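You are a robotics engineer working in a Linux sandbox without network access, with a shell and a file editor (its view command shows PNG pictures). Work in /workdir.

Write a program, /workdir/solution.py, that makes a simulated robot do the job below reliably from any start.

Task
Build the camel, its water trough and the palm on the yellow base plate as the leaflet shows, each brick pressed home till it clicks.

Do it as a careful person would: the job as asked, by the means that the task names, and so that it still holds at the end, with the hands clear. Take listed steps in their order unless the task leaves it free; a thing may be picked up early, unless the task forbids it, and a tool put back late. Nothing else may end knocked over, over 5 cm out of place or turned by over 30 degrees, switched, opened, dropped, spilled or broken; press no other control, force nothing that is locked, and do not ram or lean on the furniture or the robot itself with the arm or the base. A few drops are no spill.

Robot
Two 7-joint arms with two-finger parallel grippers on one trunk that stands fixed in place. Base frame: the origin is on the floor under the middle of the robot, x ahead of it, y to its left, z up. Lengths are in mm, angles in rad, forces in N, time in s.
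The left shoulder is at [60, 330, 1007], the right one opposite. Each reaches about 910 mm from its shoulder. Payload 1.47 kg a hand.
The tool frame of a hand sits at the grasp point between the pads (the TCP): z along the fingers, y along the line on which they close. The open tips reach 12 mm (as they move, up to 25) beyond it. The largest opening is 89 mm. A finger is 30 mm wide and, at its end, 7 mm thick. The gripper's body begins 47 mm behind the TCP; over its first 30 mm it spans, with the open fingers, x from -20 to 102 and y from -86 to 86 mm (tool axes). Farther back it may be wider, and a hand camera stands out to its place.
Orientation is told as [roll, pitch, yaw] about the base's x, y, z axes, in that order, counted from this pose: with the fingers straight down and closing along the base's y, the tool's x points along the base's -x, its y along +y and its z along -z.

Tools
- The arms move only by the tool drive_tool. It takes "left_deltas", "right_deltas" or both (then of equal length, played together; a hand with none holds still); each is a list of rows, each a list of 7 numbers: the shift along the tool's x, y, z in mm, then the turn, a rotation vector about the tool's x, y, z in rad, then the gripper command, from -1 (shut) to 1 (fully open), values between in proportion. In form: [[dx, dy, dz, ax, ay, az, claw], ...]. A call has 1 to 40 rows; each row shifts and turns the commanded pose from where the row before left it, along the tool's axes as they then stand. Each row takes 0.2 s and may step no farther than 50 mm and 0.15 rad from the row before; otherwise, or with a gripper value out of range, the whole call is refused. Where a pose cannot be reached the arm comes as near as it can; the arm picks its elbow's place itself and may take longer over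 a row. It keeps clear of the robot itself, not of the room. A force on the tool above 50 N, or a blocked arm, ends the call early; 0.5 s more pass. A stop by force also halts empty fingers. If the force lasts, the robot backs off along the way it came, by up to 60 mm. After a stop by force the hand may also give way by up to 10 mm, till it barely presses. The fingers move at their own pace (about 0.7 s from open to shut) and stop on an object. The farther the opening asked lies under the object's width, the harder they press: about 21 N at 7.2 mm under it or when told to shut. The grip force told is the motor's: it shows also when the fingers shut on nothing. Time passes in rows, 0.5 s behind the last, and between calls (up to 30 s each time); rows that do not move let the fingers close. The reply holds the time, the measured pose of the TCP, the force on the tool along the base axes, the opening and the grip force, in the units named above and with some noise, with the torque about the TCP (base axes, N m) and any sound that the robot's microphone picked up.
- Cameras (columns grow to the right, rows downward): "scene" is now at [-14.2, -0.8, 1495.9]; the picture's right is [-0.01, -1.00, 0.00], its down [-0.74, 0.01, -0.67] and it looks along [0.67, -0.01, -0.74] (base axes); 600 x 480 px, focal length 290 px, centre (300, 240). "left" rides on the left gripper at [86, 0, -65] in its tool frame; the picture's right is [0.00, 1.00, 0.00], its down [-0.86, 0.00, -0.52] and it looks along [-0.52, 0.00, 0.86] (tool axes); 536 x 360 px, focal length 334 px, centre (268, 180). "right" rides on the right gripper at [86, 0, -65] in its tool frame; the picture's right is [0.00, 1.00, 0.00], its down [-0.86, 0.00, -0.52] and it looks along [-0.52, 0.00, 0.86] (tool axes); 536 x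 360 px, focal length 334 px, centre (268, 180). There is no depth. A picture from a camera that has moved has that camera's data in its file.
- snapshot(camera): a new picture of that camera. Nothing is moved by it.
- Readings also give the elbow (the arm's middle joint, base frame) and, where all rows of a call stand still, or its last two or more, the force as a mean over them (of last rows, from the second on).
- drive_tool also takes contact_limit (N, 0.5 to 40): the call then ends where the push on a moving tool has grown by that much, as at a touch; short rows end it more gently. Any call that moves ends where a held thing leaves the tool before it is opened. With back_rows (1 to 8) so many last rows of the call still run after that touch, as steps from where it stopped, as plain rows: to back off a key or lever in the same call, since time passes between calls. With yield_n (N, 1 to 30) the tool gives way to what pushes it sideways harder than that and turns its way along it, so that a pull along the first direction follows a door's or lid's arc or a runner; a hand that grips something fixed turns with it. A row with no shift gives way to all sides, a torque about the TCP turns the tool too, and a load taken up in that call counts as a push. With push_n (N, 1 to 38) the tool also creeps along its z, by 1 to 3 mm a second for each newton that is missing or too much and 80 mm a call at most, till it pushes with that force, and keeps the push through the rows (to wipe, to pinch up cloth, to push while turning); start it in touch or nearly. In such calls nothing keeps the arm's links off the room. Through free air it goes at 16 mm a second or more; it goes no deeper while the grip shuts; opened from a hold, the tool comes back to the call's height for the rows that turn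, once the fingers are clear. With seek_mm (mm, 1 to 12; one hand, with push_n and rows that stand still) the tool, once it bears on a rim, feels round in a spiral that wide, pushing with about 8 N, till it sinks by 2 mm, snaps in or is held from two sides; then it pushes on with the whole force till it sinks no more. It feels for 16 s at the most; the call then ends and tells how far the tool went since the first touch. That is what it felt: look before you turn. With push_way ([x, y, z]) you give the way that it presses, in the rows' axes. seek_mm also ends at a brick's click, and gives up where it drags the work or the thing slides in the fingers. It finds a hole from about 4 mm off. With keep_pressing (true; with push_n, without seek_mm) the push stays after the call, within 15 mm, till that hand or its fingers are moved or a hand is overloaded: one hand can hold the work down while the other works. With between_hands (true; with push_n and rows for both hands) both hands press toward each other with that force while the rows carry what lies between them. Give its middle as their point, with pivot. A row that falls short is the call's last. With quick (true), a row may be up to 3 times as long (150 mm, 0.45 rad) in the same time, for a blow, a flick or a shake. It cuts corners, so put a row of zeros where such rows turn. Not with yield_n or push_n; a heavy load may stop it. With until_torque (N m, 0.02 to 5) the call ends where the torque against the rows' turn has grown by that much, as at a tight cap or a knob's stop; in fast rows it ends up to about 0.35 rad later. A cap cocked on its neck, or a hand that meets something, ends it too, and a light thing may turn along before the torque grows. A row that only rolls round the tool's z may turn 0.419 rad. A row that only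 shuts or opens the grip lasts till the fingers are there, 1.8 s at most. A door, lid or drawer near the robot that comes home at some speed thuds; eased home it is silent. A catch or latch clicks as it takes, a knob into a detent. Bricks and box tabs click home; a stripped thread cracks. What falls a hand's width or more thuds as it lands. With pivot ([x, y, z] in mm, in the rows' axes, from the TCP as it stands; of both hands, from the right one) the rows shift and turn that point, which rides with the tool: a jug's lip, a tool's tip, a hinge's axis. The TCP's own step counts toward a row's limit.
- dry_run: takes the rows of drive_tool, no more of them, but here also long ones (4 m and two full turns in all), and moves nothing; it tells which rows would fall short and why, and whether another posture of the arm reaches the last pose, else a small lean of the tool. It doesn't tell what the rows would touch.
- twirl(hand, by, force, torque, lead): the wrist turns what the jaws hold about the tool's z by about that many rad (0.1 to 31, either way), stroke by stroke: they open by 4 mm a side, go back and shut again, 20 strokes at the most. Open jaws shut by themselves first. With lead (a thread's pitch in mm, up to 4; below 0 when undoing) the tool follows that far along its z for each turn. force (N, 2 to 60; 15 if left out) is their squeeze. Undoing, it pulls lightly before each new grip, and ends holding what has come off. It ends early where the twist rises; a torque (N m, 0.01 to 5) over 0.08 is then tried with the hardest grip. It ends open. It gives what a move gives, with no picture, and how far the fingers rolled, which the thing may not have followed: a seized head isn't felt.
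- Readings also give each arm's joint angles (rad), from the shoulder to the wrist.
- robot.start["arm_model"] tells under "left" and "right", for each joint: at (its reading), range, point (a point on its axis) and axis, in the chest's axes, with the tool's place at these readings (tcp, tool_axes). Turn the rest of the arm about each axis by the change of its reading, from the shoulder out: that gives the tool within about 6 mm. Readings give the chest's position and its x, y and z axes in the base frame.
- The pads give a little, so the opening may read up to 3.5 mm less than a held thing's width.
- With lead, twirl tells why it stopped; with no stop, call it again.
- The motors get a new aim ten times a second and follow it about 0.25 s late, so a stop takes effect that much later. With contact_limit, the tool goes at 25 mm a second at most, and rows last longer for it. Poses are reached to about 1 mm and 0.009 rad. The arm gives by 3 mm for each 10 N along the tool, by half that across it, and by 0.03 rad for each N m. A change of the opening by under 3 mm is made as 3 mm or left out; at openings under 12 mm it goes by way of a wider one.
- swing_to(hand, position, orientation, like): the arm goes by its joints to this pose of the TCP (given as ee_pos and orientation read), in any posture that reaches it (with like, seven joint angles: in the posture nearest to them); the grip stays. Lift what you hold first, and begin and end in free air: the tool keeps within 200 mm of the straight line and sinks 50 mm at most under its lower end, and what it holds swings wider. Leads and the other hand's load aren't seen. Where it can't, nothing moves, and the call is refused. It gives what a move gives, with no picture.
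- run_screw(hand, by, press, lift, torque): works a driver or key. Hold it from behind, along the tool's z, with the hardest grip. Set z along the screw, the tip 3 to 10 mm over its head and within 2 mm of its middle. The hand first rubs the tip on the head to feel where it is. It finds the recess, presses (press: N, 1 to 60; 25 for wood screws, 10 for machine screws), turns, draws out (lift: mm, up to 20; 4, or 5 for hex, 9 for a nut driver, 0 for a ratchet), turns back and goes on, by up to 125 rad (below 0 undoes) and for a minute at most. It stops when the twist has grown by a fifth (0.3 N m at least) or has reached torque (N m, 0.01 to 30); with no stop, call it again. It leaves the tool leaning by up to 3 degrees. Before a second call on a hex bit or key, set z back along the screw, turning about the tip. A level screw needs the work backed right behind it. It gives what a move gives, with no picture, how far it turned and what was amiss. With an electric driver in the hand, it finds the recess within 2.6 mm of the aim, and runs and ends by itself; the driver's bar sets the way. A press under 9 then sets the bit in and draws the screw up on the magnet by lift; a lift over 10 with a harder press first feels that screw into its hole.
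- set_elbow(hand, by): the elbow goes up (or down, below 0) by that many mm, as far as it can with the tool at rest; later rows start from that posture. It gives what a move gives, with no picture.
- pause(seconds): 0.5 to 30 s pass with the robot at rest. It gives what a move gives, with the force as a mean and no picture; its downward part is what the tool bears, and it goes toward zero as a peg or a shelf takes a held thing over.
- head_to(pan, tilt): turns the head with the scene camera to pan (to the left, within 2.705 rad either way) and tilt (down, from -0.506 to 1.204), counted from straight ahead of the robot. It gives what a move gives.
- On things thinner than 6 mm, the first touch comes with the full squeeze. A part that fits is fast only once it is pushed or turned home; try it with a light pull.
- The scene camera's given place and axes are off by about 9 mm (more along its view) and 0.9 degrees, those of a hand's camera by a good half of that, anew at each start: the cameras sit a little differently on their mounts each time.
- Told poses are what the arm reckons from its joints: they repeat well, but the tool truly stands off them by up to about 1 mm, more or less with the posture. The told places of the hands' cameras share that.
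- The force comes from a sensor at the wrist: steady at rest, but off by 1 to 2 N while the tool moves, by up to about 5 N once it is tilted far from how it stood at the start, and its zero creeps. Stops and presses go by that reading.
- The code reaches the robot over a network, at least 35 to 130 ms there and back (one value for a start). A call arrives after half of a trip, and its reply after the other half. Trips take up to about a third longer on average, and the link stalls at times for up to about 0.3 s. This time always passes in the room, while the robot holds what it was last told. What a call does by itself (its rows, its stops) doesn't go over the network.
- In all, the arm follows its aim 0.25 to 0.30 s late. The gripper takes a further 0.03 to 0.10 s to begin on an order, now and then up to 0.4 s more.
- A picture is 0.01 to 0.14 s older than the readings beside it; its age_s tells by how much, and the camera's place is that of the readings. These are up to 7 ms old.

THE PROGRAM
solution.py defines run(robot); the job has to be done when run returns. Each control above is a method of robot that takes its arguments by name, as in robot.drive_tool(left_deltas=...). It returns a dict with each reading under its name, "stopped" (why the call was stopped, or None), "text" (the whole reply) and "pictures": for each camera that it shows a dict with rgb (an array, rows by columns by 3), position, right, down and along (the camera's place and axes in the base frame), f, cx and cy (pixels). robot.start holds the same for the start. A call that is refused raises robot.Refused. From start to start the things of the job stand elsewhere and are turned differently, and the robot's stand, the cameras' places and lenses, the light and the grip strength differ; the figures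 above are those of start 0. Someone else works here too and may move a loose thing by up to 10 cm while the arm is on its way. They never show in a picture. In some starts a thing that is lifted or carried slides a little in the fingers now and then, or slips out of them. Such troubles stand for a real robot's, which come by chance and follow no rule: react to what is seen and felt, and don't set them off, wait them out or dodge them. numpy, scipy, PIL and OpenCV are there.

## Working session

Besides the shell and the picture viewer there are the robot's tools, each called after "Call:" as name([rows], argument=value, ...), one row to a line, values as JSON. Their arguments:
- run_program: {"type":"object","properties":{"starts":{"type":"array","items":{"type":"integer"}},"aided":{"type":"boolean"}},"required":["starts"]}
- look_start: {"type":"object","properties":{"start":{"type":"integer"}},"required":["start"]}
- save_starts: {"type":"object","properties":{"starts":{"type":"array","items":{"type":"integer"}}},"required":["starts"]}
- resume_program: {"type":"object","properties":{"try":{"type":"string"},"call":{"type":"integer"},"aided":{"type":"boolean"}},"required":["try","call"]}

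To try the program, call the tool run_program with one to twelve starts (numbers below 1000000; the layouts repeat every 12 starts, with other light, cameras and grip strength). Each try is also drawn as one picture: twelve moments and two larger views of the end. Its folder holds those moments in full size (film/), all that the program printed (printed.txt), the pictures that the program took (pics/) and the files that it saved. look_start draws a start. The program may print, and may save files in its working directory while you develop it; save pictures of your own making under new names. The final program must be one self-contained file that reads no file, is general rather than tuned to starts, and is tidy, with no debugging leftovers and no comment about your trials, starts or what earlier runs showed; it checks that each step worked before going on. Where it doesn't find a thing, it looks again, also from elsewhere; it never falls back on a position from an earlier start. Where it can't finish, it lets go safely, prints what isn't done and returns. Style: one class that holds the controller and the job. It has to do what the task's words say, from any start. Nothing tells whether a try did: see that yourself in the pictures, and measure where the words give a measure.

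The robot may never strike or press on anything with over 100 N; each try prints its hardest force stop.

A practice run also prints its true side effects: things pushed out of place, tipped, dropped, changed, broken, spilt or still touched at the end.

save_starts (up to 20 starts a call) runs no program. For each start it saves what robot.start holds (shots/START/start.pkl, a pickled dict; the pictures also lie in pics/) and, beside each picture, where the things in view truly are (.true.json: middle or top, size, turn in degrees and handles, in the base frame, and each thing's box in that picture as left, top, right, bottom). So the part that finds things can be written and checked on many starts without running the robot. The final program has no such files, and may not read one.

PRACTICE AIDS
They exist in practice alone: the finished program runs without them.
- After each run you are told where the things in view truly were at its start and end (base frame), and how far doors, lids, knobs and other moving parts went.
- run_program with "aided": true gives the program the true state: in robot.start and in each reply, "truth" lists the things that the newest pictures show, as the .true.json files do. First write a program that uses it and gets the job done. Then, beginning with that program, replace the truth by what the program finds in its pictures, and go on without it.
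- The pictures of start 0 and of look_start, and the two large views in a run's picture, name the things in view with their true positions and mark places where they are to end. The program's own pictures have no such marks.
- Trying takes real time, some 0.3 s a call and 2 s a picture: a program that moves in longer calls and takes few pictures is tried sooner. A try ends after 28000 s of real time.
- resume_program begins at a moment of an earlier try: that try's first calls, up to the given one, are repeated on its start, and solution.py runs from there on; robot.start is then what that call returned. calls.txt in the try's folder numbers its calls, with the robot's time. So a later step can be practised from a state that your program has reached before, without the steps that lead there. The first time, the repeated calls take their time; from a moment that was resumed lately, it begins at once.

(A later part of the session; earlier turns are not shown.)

Call:
run_program(starts=[0,1,2,3,4,6,7,8])

```text
start 0: the program ran to its end; ended at 1083 s after 792 calls; force stops 0; side effects: none; picture: runs/014_start0/film.png
truly, at the start (base frame, mm): yellow base plate middle [703.0, -20.0, 745.0], turned -113.0 degrees; brown two-by-two brick middle [598.0, -106.0, 752.0], turned 91.0 degrees; brown two-by-two brick middle [632.0, -339.0, 752.0], turned -82.0 degrees; blue two-by-two brick middle [586.0, -197.0, 752.0], turned -76.0 degrees; orange two-by-two brick middle [758.0, 145.0, 752.0], turned -107.0 degrees; orange two-by-two brick middle [660.0, -197.0, 752.0], turned 97.0 degrees; orange two-by-eight brick middle [648.0, 274.0, 752.0], turned -97.0 degrees; orange two-by-two sloped brick middle [800.0, -174.0, 752.0], turned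 -70.0 degrees; red two-by-two brick middle [579.0, 357.0, 752.0], turned 107.0 degrees; orange two-by-two sloped brick middle [557.0, 294.0, 752.0], turned 94.0 degrees; orange two-by-two brick middle [690.0, -311.0, 752.0], turned -87.0 degrees; white two-by-two brick middle [637.0, -399.0, 752.0], turned -102.0 degrees; orange two-by-two brick middle [681.0, 467.0, 752.0], turned -113.0 degrees; orange two-by-three sloped brick middle [645.0, -463.0, 752.0], turned -108.0 degrees; brown two-by-two brick middle [724.0, 312.0, 752.0], turned 78.0 degrees; brown two-by-two brick middle [546.0, -322.0, 752.0], turned -83.0 degrees
truly, at the end (base frame, mm): yellow base plate middle [591.0, 18.0, 745.0], turned -90.0 degrees; brown two-by-two brick middle [592.0, 98.0, 758.0], turned 90.0 degrees; brown two-by-two brick middle [591.0, -78.0, 758.0], turned -90.0 degrees; blue two-by-two brick middle [591.0, -30.0, 758.0], turned -90.0 degrees; orange two-by-two brick middle [591.0, 2.0, 835.0], turned -90.0 degrees; orange two-by-two brick middle [592.0, 98.0, 777.0], turned 90.0 degrees; orange two-by-eight brick middle [592.0, 50.0, 797.0], turned -90.0 degrees; orange two-by-two sloped brick middle [591.0, 34.0, 816.0], turned -90.0 degrees; red two-by-two brick middle [592.0, 66.0, 816.0], turned 90.0 degrees; orange two-by-two sloped brick middle [592.0, 98.0, 816.0], turned 90.0 degrees; orange two-by-two brick middle [592.0, 34.0, 777.0], turned 180.0 degrees; white two-by-two brick middle [591.0, 66.0, 835.0], turned -90.0 degrees; orange two-by-two brick middle [591.0, 2.0, 816.0], turned -90.0 degrees; orange two-by-three sloped brick middle [592.0, -6.0, 854.0], turned -90.0 degrees; brown two-by-two brick middle [591.0, -78.0, 797.0], turned 90.0 degrees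; brown two-by-two brick middle [591.0, 34.0, 758.0], turned -90.0 degrees
The camel, its trough and the palm are built.
built 20 calls 792 clock 1083.1 cpu 135

start 1: the program ran to its end; ended at 1078 s after 792 calls; force stops 0; side effects: none; picture: runs/014_start1/film.png
truly, at the start (base frame, mm): yellow base plate middle [729.0, 21.0, 745.0], turned -96.0 degrees; brown two-by-two brick middle [617.0, -134.0, 752.0], turned 58.0 degrees; brown two-by-two brick middle [782.0, -197.0, 752.0], turned -60.0 degrees; blue two-by-two brick middle [599.0, -214.0, 752.0], turned -72.0 degrees; orange two-by-two brick middle [727.0, 248.0, 752.0], turned -92.0 degrees; orange two-by-two brick middle [804.0, -287.0, 752.0], turned 79.0 degrees; orange two-by-eight brick middle [639.0, 312.0, 752.0], turned -93.0 degrees; orange two-by-two sloped brick middle [700.0, -156.0, 752.0], turned -95.0 degrees; red two-by-two brick middle [545.0, 345.0, 752.0], turned 99.0 degrees; orange two-by-two sloped brick middle [573.0, 232.0, 752.0], turned 103.0 degrees; orange two-by-two brick middle [643.0, -277.0, 752.0], turned -96.0 degrees; white two-by-two brick middle [639.0, -346.0, 752.0], turned -58.0 degrees; orange two-by-two brick middle [639.0, 463.0, 752.0], turned -71.0 degrees; orange two-by-three sloped brick middle [666.0, -460.0, 752.0], turned -77.0 degrees; brown two-by-two brick middle [777.0, 302.0, 752.0], turned 89.0 degrees; brown two-by-two brick middle [545.0, -361.0, 752.0], turned -89.0 degrees
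truly, at the end (base frame, mm): yellow base plate middle [599.0, 20.0, 745.0], turned -92.0 degrees; brown two-by-two brick middle [602.0, 100.0, 758.0], turned 88.0 degrees; brown two-by-two brick middle [596.0, -76.0, 797.0], turned -92.0 degrees; blue two-by-two brick middle [598.0, -28.0, 758.0], turned -92.0 degrees; orange two-by-two brick middle [600.0, 36.0, 777.0], turned -92.0 degrees; orange two-by-two brick middle [599.0, 4.0, 835.0], turned 88.0 degrees; orange two-by-eight brick middle [600.0, 52.0, 797.0], turned -92.0 degrees; orange two-by-two sloped brick middle [600.0, 36.0, 816.0], turned -92.0 degrees; red two-by-two brick middle [601.0, 68.0, 816.0], turned 88.0 degrees; orange two-by-two sloped brick middle [602.0, 100.0, 816.0], turned 88.0 degrees; orange two-by-two brick middle [602.0, 100.0, 777.0], turned -92.0 degrees; white two-by-two brick middle [601.0, 68.0, 835.0], turned -92.0 degrees; orange two-by-two brick middle [599.0, 4.0, 816.0], turned -92.0 degrees; orange two-by-three sloped brick middle [598.0, -4.0, 854.0], turned -92.0 degrees; brown two-by-two brick middle [596.0, -76.0, 816.0], turned 88.0 degrees; brown two-by-two brick middle [600.0, 36.0, 758.0], turned -92.0 degrees
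The camel, its trough and the palm are built.
built 20 calls 792 clock 1077.8 cpu 163

start 2: the program ran to its end; ended at 1096 s after 675 calls; force stops 0; side effects: none; picture: runs/014_start2/film.png
truly, at the start (base frame, mm): yellow base plate middle [717.0, -10.0, 745.0], turned -122.0 degrees; brown two-by-two brick middle [651.0, -199.0, 752.0], turned 73.0 degrees; brown two-by-two brick middle [716.0, -377.0, 752.0], turned -67.0 degrees; blue two-by-two brick middle [570.0, -95.0, 752.0], turned -126.0 degrees; orange two-by-two brick middle [718.0, 232.0, 752.0], turned -76.0 degrees; orange two-by-two brick middle [736.0, -288.0, 752.0], turned 82.0 degrees; orange two-by-eight brick middle [773.0, 227.0, 752.0], turned -88.0 degrees; orange two-by-two sloped brick middle [732.0, -217.0, 752.0], turned -73.0 degrees; red two-by-two brick middle [590.0, 353.0, 752.0], turned 94.0 degrees; orange two-by-two sloped brick middle [658.0, 229.0, 752.0], turned 95.0 degrees; orange two-by-two brick middle [551.0, -208.0, 752.0], turned -70.0 degrees; white two-by-two brick middle [667.0, -307.0, 752.0], turned -90.0 degrees; orange two-by-two brick middle [643.0, 360.0, 752.0], turned -105.0 degrees; orange two-by-three sloped brick middle [572.0, -452.0, 752.0], turned -104.0 degrees; brown two-by-two brick middle [666.0, 289.0, 752.0], turned 86.0 degrees; brown two-by-two brick middle [588.0, -365.0, 752.0], turned -104.0 degrees
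truly, at the end (base frame, mm): yellow base plate middle [596.0, 13.0, 745.0], turned -90.0 degrees; brown two-by-two brick middle [596.0, 93.0, 758.0], turned 90.0 degrees; brown two-by-two brick middle [716.0, -377.0, 752.0], turned -67.0 degrees; blue two-by-two brick middle [596.0, -35.0, 758.0], turned -90.0 degrees; orange two-by-two brick middle [718.0, 232.0, 752.0], turned -76.0 degrees; orange two-by-two brick middle [596.0, 29.0, 777.0], turned 90.0 degrees; orange two-by-eight brick middle [596.0, 45.0, 797.0], turned -90.0 degrees; orange two-by-two sloped brick middle [596.0, 29.0, 816.0], turned -90.0 degrees; red two-by-two brick middle [596.0, 61.0, 816.0], turned 0.0 degrees; orange two-by-two sloped brick middle [596.0, 93.0, 816.0], turned 90.0 degrees; orange two-by-two brick middle [596.0, 93.0, 777.0], turned -90.0 degrees; white two-by-two brick middle [667.0, -307.0, 752.0], turned -90.0 degrees; orange two-by-two brick middle [643.0, 360.0, 752.0], turned -105.0 degrees; orange two-by-three sloped brick middle [572.0, -452.0, 752.0], turned -104.0 degrees; brown two-by-two brick middle [666.0, 289.0, 752.0], turned 86.0 degrees; brown two-by-two brick middle [588.0, -365.0, 752.0], turned -104.0 degrees
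Stopped because the white 2x2 brick can't be put in place. Not built: white 2x2 brick, orange 2x2 brick, orange 2x2 brick, orange 2x3 sloped brick, brown 2x2 brick, brown 2x2 brick, brown 2x2 brick, brown 2x2 brick, green 2x4 brick, green 2x4 brick, green 2x2 brick.
built 9 calls 675 clock 1096.3 cpu 243

start 3: the program ran to its end; ended at 1026 s after 778 calls; force stops 0; side effects: none; picture: runs/014_start3/film.png
truly, at the start (base frame, mm): yellow base plate middle [678.0, -28.0, 745.0], turned -100.0 degrees; brown two-by-two brick middle [655.0, -213.0, 752.0], turned 96.0 degrees; brown two-by-two brick middle [639.0, -329.0, 752.0], turned -82.0 degrees; blue two-by-two brick middle [551.0, -176.0, 752.0], turned -88.0 degrees; orange two-by-two brick middle [764.0, 157.0, 752.0], turned -65.0 degrees; orange two-by-two brick middle [722.0, -275.0, 752.0], turned 83.0 degrees; orange two-by-eight brick middle [777.0, 316.0, 752.0], turned -79.0 degrees; orange two-by-two sloped brick middle [781.0, -230.0, 752.0], turned -124.0 degrees; red two-by-two brick middle [701.0, 413.0, 752.0], turned 125.0 degrees; orange two-by-two sloped brick middle [566.0, 285.0, 752.0], turned 101.0 degrees; orange two-by-two brick middle [635.0, -273.0, 752.0], turned -76.0 degrees; white two-by-two brick middle [646.0, -414.0, 752.0], turned -119.0 degrees; orange two-by-two brick middle [647.0, 363.0, 752.0], turned -93.0 degrees; orange two-by-three sloped brick middle [587.0, -410.0, 752.0], turned -97.0 degrees; brown two-by-two brick middle [673.0, 266.0, 752.0], turned 54.0 degrees; brown two-by-two brick middle [555.0, -350.0, 752.0], turned -73.0 degrees
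truly, at the end (base frame, mm): yellow base plate middle [588.0, 0.0, 745.0], turned -89.0 degrees; brown two-by-two brick middle [588.0, 16.0, 758.0], turned 91.0 degrees; brown two-by-two brick middle [589.0, -96.0, 758.0], turned -89.0 degrees; blue two-by-two brick middle [589.0, -48.0, 758.0], turned -89.0 degrees; orange two-by-two brick middle [589.0, -16.0, 835.0], turned -89.0 degrees; orange two-by-two brick middle [588.0, 80.0, 777.0], turned 91.0 degrees; orange two-by-eight brick middle [588.0, 32.0, 797.0], turned -89.0 degrees; orange two-by-two sloped brick middle [588.0, 16.0, 816.0], turned -89.0 degrees; red two-by-two brick middle [588.0, 48.0, 816.0], turned 91.0 degrees; orange two-by-two sloped brick middle [587.0, 80.0, 816.0], turned 91.0 degrees; orange two-by-two brick middle [588.0, 16.0, 777.0], turned -179.0 degrees; white two-by-two brick middle [588.0, 48.0, 835.0], turned -89.0 degrees; orange two-by-two brick middle [588.0, -16.0, 816.0], turned -89.0 degrees; orange two-by-three sloped brick middle [589.0, -24.0, 854.0], turned -89.0 degrees; brown two-by-two brick middle [589.0, -96.0, 797.0], turned 91.0 degrees; brown two-by-two brick middle [589.0, -96.0, 777.0], turned -90.0 degrees
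The camel, its trough and the palm are built.
built 20 calls 778 clock 1026.1 cpu 132

start 4: the program ran to its end; ended at 1067 s after 775 calls; force stops 0; side effects: none; picture: runs/014_start4/film.png
truly, at the start (base frame, mm): yellow base plate middle [717.0, -37.0, 745.0], turned -102.0 degrees; brown two-by-two brick middle [584.0, -99.0, 752.0], turned 63.0 degrees; brown two-by-two brick middle [636.0, -316.0, 752.0], turned -92.0 degrees; blue two-by-two brick middle [642.0, -190.0, 752.0], turned -107.0 degrees; orange two-by-two brick middle [708.0, 238.0, 752.0], turned -103.0 degrees; orange two-by-two brick middle [791.0, -266.0, 752.0], turned 63.0 degrees; orange two-by-eight brick middle [640.0, 232.0, 752.0], turned -93.0 degrees; orange two-by-two sloped brick middle [835.0, -85.0, 752.0], turned -116.0 degrees; red two-by-two brick middle [588.0, 337.0, 752.0], turned 90.0 degrees; orange two-by-two sloped brick middle [589.0, 265.0, 752.0], turned 95.0 degrees; orange two-by-two brick middle [677.0, -256.0, 752.0], turned -91.0 degrees; white two-by-two brick middle [609.0, -401.0, 752.0], turned -74.0 degrees; orange two-by-two brick middle [657.0, 387.0, 752.0], turned -103.0 degrees; orange two-by-three sloped brick middle [544.0, -413.0, 752.0], turned -88.0 degrees; brown two-by-two brick middle [784.0, 256.0, 752.0], turned 119.0 degrees; brown two-by-two brick middle [584.0, -336.0, 752.0], turned -76.0 degrees
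truly, at the end (base frame, mm): yellow base plate middle [597.0, -1.0, 745.0], turned -90.0 degrees; brown two-by-two brick middle [598.0, -97.0, 758.0], turned -179.0 degrees; blue two-by-two brick middle [598.0, -49.0, 758.0], turned -90.0 degrees; orange two-by-two brick middle [598.0, -17.0, 835.0], turned 91.0 degrees; orange two-by-eight brick middle [597.0, 31.0, 797.0], turned 91.0 degrees; orange two-by-two sloped brick middle [597.0, 15.0, 816.0], turned -89.0 degrees; orange two-by-two sloped brick middle [597.0, 79.0, 816.0], turned 91.0 degrees; white two-by-two brick middle [597.0, 47.0, 835.0], turned -90.0 degrees; orange two-by-three sloped brick middle [598.0, -25.0, 854.0], turned -89.0 degrees; brown two-by-two brick middle [598.0, -97.0, 796.0], turned 91.0 degrees; brown two-by-two brick middle [598.0, -97.0, 777.0], turned -89.0 degrees; green two-by-four brick middle [598.0, -97.0, 835.0], turned 0.0 degrees; green two-by-four brick middle [598.0, -96.0, 854.0], turned 90.0 degrees; green two-by-two brick middle [598.0, -96.0, 873.0], turned -180.0 degrees
The camel, its trough and the palm are built.
built 20 calls 775 clock 1066.5 cpu 149

start 6: the program ran to its end; ended at 240 s after 151 calls; force stops 0; side effects: none; picture: runs/014_start6/film.png
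truly, at the start (base frame, mm): yellow base plate middle [682.0, 25.0, 745.0], turned -121.0 degrees; brown two-by-two brick middle [766.0, -192.0, 752.0], turned 99.0 degrees; brown two-by-two brick middle [643.0, -336.0, 752.0], turned -90.0 degrees; blue two-by-two brick middle [639.0, -216.0, 752.0], turned -97.0 degrees; orange two-by-two brick middle [764.0, 198.0, 752.0], turned -92.0 degrees; orange two-by-two brick middle [701.0, -258.0, 752.0], turned 128.0 degrees; orange two-by-eight brick middle [643.0, 226.0, 752.0], turned -82.0 degrees; orange two-by-two sloped brick middle [622.0, -154.0, 752.0], turned -53.0 degrees; red two-by-two brick middle [697.0, 383.0, 752.0], turned 88.0 degrees; orange two-by-two sloped brick middle [635.0, 340.0, 752.0], turned 74.0 degrees; orange two-by-two brick middle [564.0, -211.0, 752.0], turned -77.0 degrees; white two-by-two brick middle [639.0, -397.0, 752.0], turned -78.0 degrees; orange two-by-two brick middle [643.0, 442.0, 752.0], turned -78.0 degrees; orange two-by-three sloped brick middle [554.0, -406.0, 752.0], turned -95.0 degrees; brown two-by-two brick middle [710.0, 296.0, 752.0], turned 103.0 degrees; brown two-by-two brick middle [579.0, -316.0, 752.0], turned -84.0 degrees
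truly, at the end (base frame, mm): yellow base plate middle [600.0, 13.0, 745.0], turned -90.0 degrees; brown two-by-two brick middle [766.0, -192.0, 752.0], turned 99.0 degrees; brown two-by-two brick middle [600.0, 93.0, 758.0], turned -90.0 degrees; blue two-by-two brick middle [639.0, -216.0, 752.0], turned -97.0 degrees; orange two-by-two brick middle [764.0, 198.0, 752.0], turned -92.0 degrees; orange two-by-two brick middle [701.0, -258.0, 752.0], turned 128.0 degrees; orange two-by-eight brick middle [643.0, 226.0, 752.0], turned -82.0 degrees; orange two-by-two sloped brick middle [622.0, -154.0, 752.0], turned -53.0 degrees; red two-by-two brick middle [697.0, 383.0, 752.0], turned 88.0 degrees; orange two-by-two sloped brick middle [635.0, 340.0, 752.0], turned 74.0 degrees; orange two-by-two brick middle [564.0, -211.0, 752.0], turned -77.0 degrees; white two-by-two brick middle [639.0, -397.0, 752.0], turned -78.0 degrees; orange two-by-two brick middle [643.0, 442.0, 752.0], turned -78.0 degrees; orange two-by-three sloped brick middle [554.0, -406.0, 752.0], turned -95.0 degrees; brown two-by-two brick middle [710.0, 296.0, 752.0], turned 103.0 degrees; brown two-by-two brick middle [591.0, -84.0, 762.0], turned -88.0 degrees
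The brown 2x2 brick has slipped out of the right hand; looking for it.
Stopped because the brown 2x2 brick has clicked but doesn't sit right. Not built: brown 2x2 brick, brown 2x2 brick, blue 2x2 brick, orange 2x2 brick, orange 2x2 brick, orange 2x8 brick, orange 2x2 sloped brick, red 2x2 brick, orange 2x2 sloped brick, white 2x2 brick, orange 2x2 brick, orange 2x2 brick, orange 2x3 sloped brick, brown 2x2 brick, brown 2x2 brick, brown 2x2 brick, brown 2x2 brick, green 2x4 brick, green 2x4 brick, green 2x2 brick.
built 0 calls 151 clock 239.8 cpu 32

start 7: the program ran to its end; ended at 1069 s after 821 calls; force stops 0; side effects: none; picture: runs/014_start7/film.png
truly, at the start (base frame, mm): yellow base plate middle [712.0, 13.0, 745.0], turned -88.0 degrees; brown two-by-two brick middle [589.0, -147.0, 752.0], turned 102.0 degrees; brown two-by-two brick middle [764.0, -337.0, 752.0], turned -86.0 degrees; blue two-by-two brick middle [601.0, -92.0, 752.0], turned -99.0 degrees; orange two-by-two brick middle [694.0, 190.0, 752.0], turned -65.0 degrees; orange two-by-two brick middle [712.0, -141.0, 752.0], turned 101.0 degrees; orange two-by-eight brick middle [641.0, 308.0, 752.0], turned -86.0 degrees; orange two-by-two sloped brick middle [649.0, -181.0, 752.0], turned -100.0 degrees; red two-by-two brick middle [558.0, 328.0, 752.0], turned 89.0 degrees; orange two-by-two sloped brick middle [564.0, 245.0, 752.0], turned 56.0 degrees; orange two-by-two brick middle [642.0, -244.0, 752.0], turned -64.0 degrees; white two-by-two brick middle [630.0, -418.0, 752.0], turned -96.0 degrees; orange two-by-two brick middle [690.0, 441.0, 752.0], turned -100.0 degrees; orange two-by-three sloped brick middle [567.0, -394.0, 752.0], turned -95.0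 degrees; brown two-by-two brick middle [772.0, 279.0, 752.0], turned 111.0 degrees; brown two-by-two brick middle [629.0, -331.0, 752.0], turned -51.0 degrees
truly, at the end (base frame, mm): yellow base plate middle [587.0, 12.0, 745.0], turned -91.0 degrees; brown two-by-two brick middle [586.0, -84.0, 777.0], turned -91.0 degrees; blue two-by-two brick middle [587.0, -36.0, 758.0], turned -91.0 degrees; orange two-by-eight brick middle [588.0, 44.0, 797.0], turned -91.0 degrees; orange two-by-two sloped brick middle [587.0, 28.0, 816.0], turned -91.0 degrees; red two-by-two brick middle [588.0, 60.0, 816.0], turned 89.0 degrees; orange two-by-two sloped brick middle [588.0, 92.0, 816.0], turned 89.0 degrees; white two-by-two brick middle [588.0, 59.0, 835.0], turned -91.0 degrees; orange two-by-two brick middle [587.0, -5.0, 835.0], turned -90.0 degrees; orange two-by-three sloped brick middle [587.0, -13.0, 854.0], turned -90.0 degrees; brown two-by-two brick middle [586.0, -84.0, 758.0], turned -91.0 degrees; brown two-by-two brick middle [587.0, 28.0, 758.0], turned -91.0 degrees; brown two-by-two brick middle [586.0, -84.0, 797.0], turned 89.0 degrees; green two-by-four brick middle [586.0, -85.0, 854.0], turned 89.0 degrees; green two-by-four brick middle [586.0, -85.0, 835.0], turned -1.0 degrees; green two-by-two brick middle [586.0, -85.0, 873.0], turned 90.0 degrees
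The camel, its trough and the palm are built.
built 20 calls 821 clock 1069.2 cpu 136

start 8: the program ran to its end; ended at 1035 s after 784 calls; force stops 0; side effects: none; picture: runs/014_start8/film.png
truly, at the start (base frame, mm): yellow base plate middle [689.0, 1.0, 745.0], turned -97.0 degrees; brown two-by-two brick middle [559.0, -128.0, 752.0], turned 68.0 degrees; brown two-by-two brick middle [705.0, -320.0, 752.0], turned -117.0 degrees; blue two-by-two brick middle [561.0, -202.0, 752.0], turned -71.0 degrees; orange two-by-two brick middle [783.0, 135.0, 752.0], turned -72.0 degrees; orange two-by-two brick middle [764.0, -200.0, 752.0], turned 95.0 degrees; orange two-by-eight brick middle [638.0, 255.0, 752.0], turned -92.0 degrees; orange two-by-two sloped brick middle [830.0, -192.0, 752.0], turned -92.0 degrees; red two-by-two brick middle [569.0, 336.0, 752.0], turned 64.0 degrees; orange two-by-two sloped brick middle [570.0, 217.0, 752.0], turned 83.0 degrees; orange two-by-two brick middle [654.0, -221.0, 752.0], turned -113.0 degrees; white two-by-two brick middle [615.0, -394.0, 752.0], turned -92.0 degrees; orange two-by-two brick middle [665.0, 452.0, 752.0], turned -78.0 degrees; orange two-by-three sloped brick middle [549.0, -441.0, 752.0], turned -83.0 degrees; brown two-by-two brick middle [738.0, 250.0, 752.0], turned 57.0 degrees; brown two-by-two brick middle [597.0, -342.0, 752.0], turned -76.0 degrees
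truly, at the end (base frame, mm): yellow base plate middle [599.0, 31.0, 745.0], turned -90.0 degrees; brown two-by-two brick middle [599.0, 111.0, 758.0], turned 90.0 degrees; brown two-by-two brick middle [599.0, -65.0, 758.0], turned -90.0 degrees; blue two-by-two brick middle [599.0, -17.0, 758.0], turned -90.0 degrees; orange two-by-two brick middle [599.0, 15.0, 835.0], turned -90.0 degrees; orange two-by-two brick middle [599.0, 47.0, 777.0], turned 90.0 degrees; orange two-by-eight brick middle [599.0, 63.0, 797.0], turned -90.0 degrees; orange two-by-two sloped brick middle [599.0, 47.0, 816.0], turned -90.0 degrees; red two-by-two brick middle [599.0, 79.0, 816.0], turned 90.0 degrees; orange two-by-two sloped brick middle [599.0, 111.0, 816.0], turned 90.0 degrees; orange two-by-two brick middle [599.0, 111.0, 777.0], turned -90.0 degrees; white two-by-two brick middle [599.0, 79.0, 835.0], turned -90.0 degrees; orange two-by-two brick middle [599.0, 15.0, 816.0], turned -90.0 degrees; orange two-by-three sloped brick middle [599.0, 7.0, 854.0], turned -90.0 degrees; brown two-by-two brick middle [599.0, -65.0, 777.0], turned 90.0 degrees; brown two-by-two brick middle [599.0, 47.0, 758.0], turned -90.0 degrees
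The camel, its trough and the palm are built.
built 20 calls 784 clock 1035.0 cpu 142
```

```bash
cd /workdir && mkdir -p v1 && cp a_vis.py b_core.py c_job.py dev.py v1/ && python sm.py 014; n=$(grep -n "> lose" runs/014_start6/log.txt | head -1 | cut -d: -f1); tail -n +$((n-6)) runs/014_start6/log.txt | grep -v "REL.*g [0-9.]* *$" | sed 's/brown/b/g; s/, / /g; s/  */ /g; s/ J .*//' | cut -c1-130 | head -60
```

```text
start0 t 1078.8 step 20  | 1: S bring | 6: miss(0.2,4.4) aboveF miss(0.1,3.6) aboveT | 9: S miss(3.1,0.5) aboveT | 10: aboveT | 11: swing | 12: S | 19: S
start1 t 1072.7 step 20  | 0: swing | 1: S bring PICKF@92 S | 6: miss(0.6,3.5) aboveT | 9: miss(0.1,4.2) HANG@381 aboveT | 12: S | 14: swing PICKF@527 miss(0.0,4.9) | 16: S miss(-0.1,4.8) | 17: S
start2 t 1090.2 step 10  | 0: swing | 1: S bring | 2: swing | 6: S miss(0.7,3.1) aboveT | 9: miss(3.1,0.3) aboveT | 10: SURVEY@394 SURVEY@413 SURVEY@433 SURVEY@453 SURVEY@473 SURVEY@493 SURVEY@513 SURVEY@533 SURVEY@553 swing SURVEY@574 SURVEY@594 SURVEY@614 SURVEY@634 SURVEY@654
start3 t 1021.7 step 20  | 0: swing swing | 1: bring | 2: miss(0.0,3.9) | 6: miss(0.1,3.4) aboveT | 9: S miss(3.5,-0.2) aboveT | 12: S | 13: miss(2.7,1.1) aboveT | 19: S | 20: PICKF@731 SURVEY@731
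start4 t 1061.3 step 20  | 0: swing | 1: sh PICKF@63 S bring | 5: swing | 6: miss(0.5,3.5) aboveT | 9: S PICKF@353 miss(3.1,-0.0) aboveT | 12: S | 16: S | 17: SURVEY@634
start6 t 235.4 step 1  | 0: swing | 1: bring LOSE@80 TRAVELF@83 LINEF@83 aboveF aboveF
start7 t 1064.5 step 20  | 0: swing | 1: S bring | 6: miss(0.8,3.3) aboveT | 8: miss(0.0,4.0) | 9: miss(2.6,0.7) aboveT | 13: miss(2.5,1.1) aboveT aboveF | 14: miss(0.0,4.6) | 18: S miss(0.2,4.5) | 19: S | 20: miss(0.0,5.1)
start8 t 1030.2 step 20  | 0: swing | 1: S bring | 6: miss(0.4,3.7) aboveT | 9: sh PICKF@335 S | 12: S | 14: miss(0.0,4.4) | 17: miss(0.1,4.7) | 18: S | 19: S
 71 147.3 > pick right <b 2x2 [580.2 -314.14 740.36 0.0 0.0 6.23]> [0.0 0.0 33.0 180.0 0.0 -90.0] [0.0 -0.0 33.0 180.0 0.0 -90.0]
 74 151.8 LOOK right [581.0 -314.6 818.4 179.89 0.0 -83.8]
 74 151.8 table 20 new [] gone [] 2.0s
 79 160.0 < pick True
 79 160.0 > line_up right way(right <b 2x2 [579.08 -314.4 740.36 0.0 0.0 5.25]> grip[0.0 0.0 33.0 180.0 0.0 -90.0] cost 0)
 80 162.6 . r 11 [597.0 43.6 808.9] F [0.2 0.4 0.0] M [-0.04 0.04 0.0] w 0.0 g 22.3 stopped in row 9 (right hand): the held thing 
 80 162.6 > lose right
 83 165.4 LOOK right [597.4 -9.1 975.1 -179.89 0.0 -89.82]
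 83 165.4 model True [601.18 15.24 740.3 -0.0 -0.04 -89.99] q 0.54
 83 165.4 TRAVEL FAILED right [601.14 92.32 808.4 179.98 -0.01 -89.96] at [597.4 -9.1 975.1 -179.89 0.0 -89.82] [0.353 0.565 0.272
 83 165.4 < line_up False
 83 165.4 == ADVANCE step 1 b 2x2 brick cpu 29
 83 165.4 > pick right <b 2x2 [643.53 -335.14 740.36 0.0 0.0 0.13]> [0.0 0.0 33.0 180.0 0.0 -90.0] [0.0 -0.0 33.0 180.0 0.0 -90.0]
 86 170.3 LOOK right [643.1 -334.9 818.0 180.0 -0.11 -89.99]
 91 177.5 < pick True
 91 177.5 > line_up right way(right <b 2x2 [643.81 -335.1 740.36 0.0 0.0 0.22]> grip[0.0 0.0 33.0 180.0 0.0 -90.0] cost 0)
 94 181.7 LOOK right [601.1 92.9 807.6 179.89 -0.11 -89.99]
 94 181.7 hold True [ 0.64 -0.5 32.5 ] change [0.28 -0.51 0.36 -0.03 0.05 0.0] q 0.68
 94 181.7 model True [600.82 14.86 740.5 -0.03 -0.0 -89.96] q 0.79
 97 184.7 LOOK right [600.1 93.3 797.4 179.89 -0.11 -89.99]
 97 184.7 hold True [ 0.77 -0.78 32.85] change [0.14 -0.28 0.35 0.0 -0.04 0.03] q 0.70
 97 184.7 model True [600.88 14.76 740.39 -0.02 -0.01 -89.94] q 0.79
 97 184.7 < line_up True
 97 184.7 > press right [600.02 95.95 779.21 -179.99 0.0 -89.91]
 108 195.2 . r 1 REL[0.25 -0.18 -0.69 0.22 -0.28 -0.04] F [2.1 1.2 12.6] M [0.03 -0.02 0.01] w 31.6 g 28.4 click 
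 109 196.1 < press True sunk 2.8 level 0.7
 109 196.1 > let_go right
 111 198.7 < let_go <b 2x2 [600.71 94.73 746.94 -0.01 0.14 0.15]>
 111 198.7 > standing_proud right <b 2x2 [600.71 94.73 746.94 -0.01 0.14 0.15]> [-80.0 0.0 6.4 0.0 0.0 90.0]
 113 199.9 LOOK right [601.3 95.8 824.4 179.89 0.0 -89.82]
 113 199.9 model True [600.49 15.08 740.33 -0.02 -0.02 -90.07] q 0.64
 113 199.9 < standing_proud 2.14
 113 199.9 > press_from_above right way(right <b 2x2 [600.75 94.84 748.54 2.1 0.16 -0.25]> grip[0.0 0.0 33.0 180.0 0.0 -90.0] cost
 130 217.2 < press_from_above False
 130 217.2 > standing_proud right <b 2x2 [600.75 94.84 748.54 2.1 0.16 -0.25]> [-80.0 0.0 6.4 0.0 0.0 90.0]
 132 218.3 LOOK right [601.1 94.6 824.6 179.89 0.11 -90.22]
 132 218.3 model True [600.21 14.85 740.31 -0.03 -0.02 -90.12] q 0.64
 132 218.3 < standing_proud 2.01
 132 218.3 > press_from_above right way(right <b 2x2 [600.44 94.43 748.64 -0.26 0.13 -0.11]> grip[0.0 0.0 33.0 180.0 0.0 -90.0] co
 148 234.2 < press_from_above False
 148 234.2 > standing_proud right <b 2x2 [600.44 94.43 748.64 -0.26 0.13 -0.11]> [-80.0 0.0 6.4 0.0 0.0 90.0]
 150 235.4 LOOK right [600.1 94.5 824.9 179.89 0.11 -90.22]
 150 235.4 model True [599.96 14.35 740.42 -0.03 -0.03 -90.08] q 0.62
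 150 235.4 < standing_proud 2.04
```

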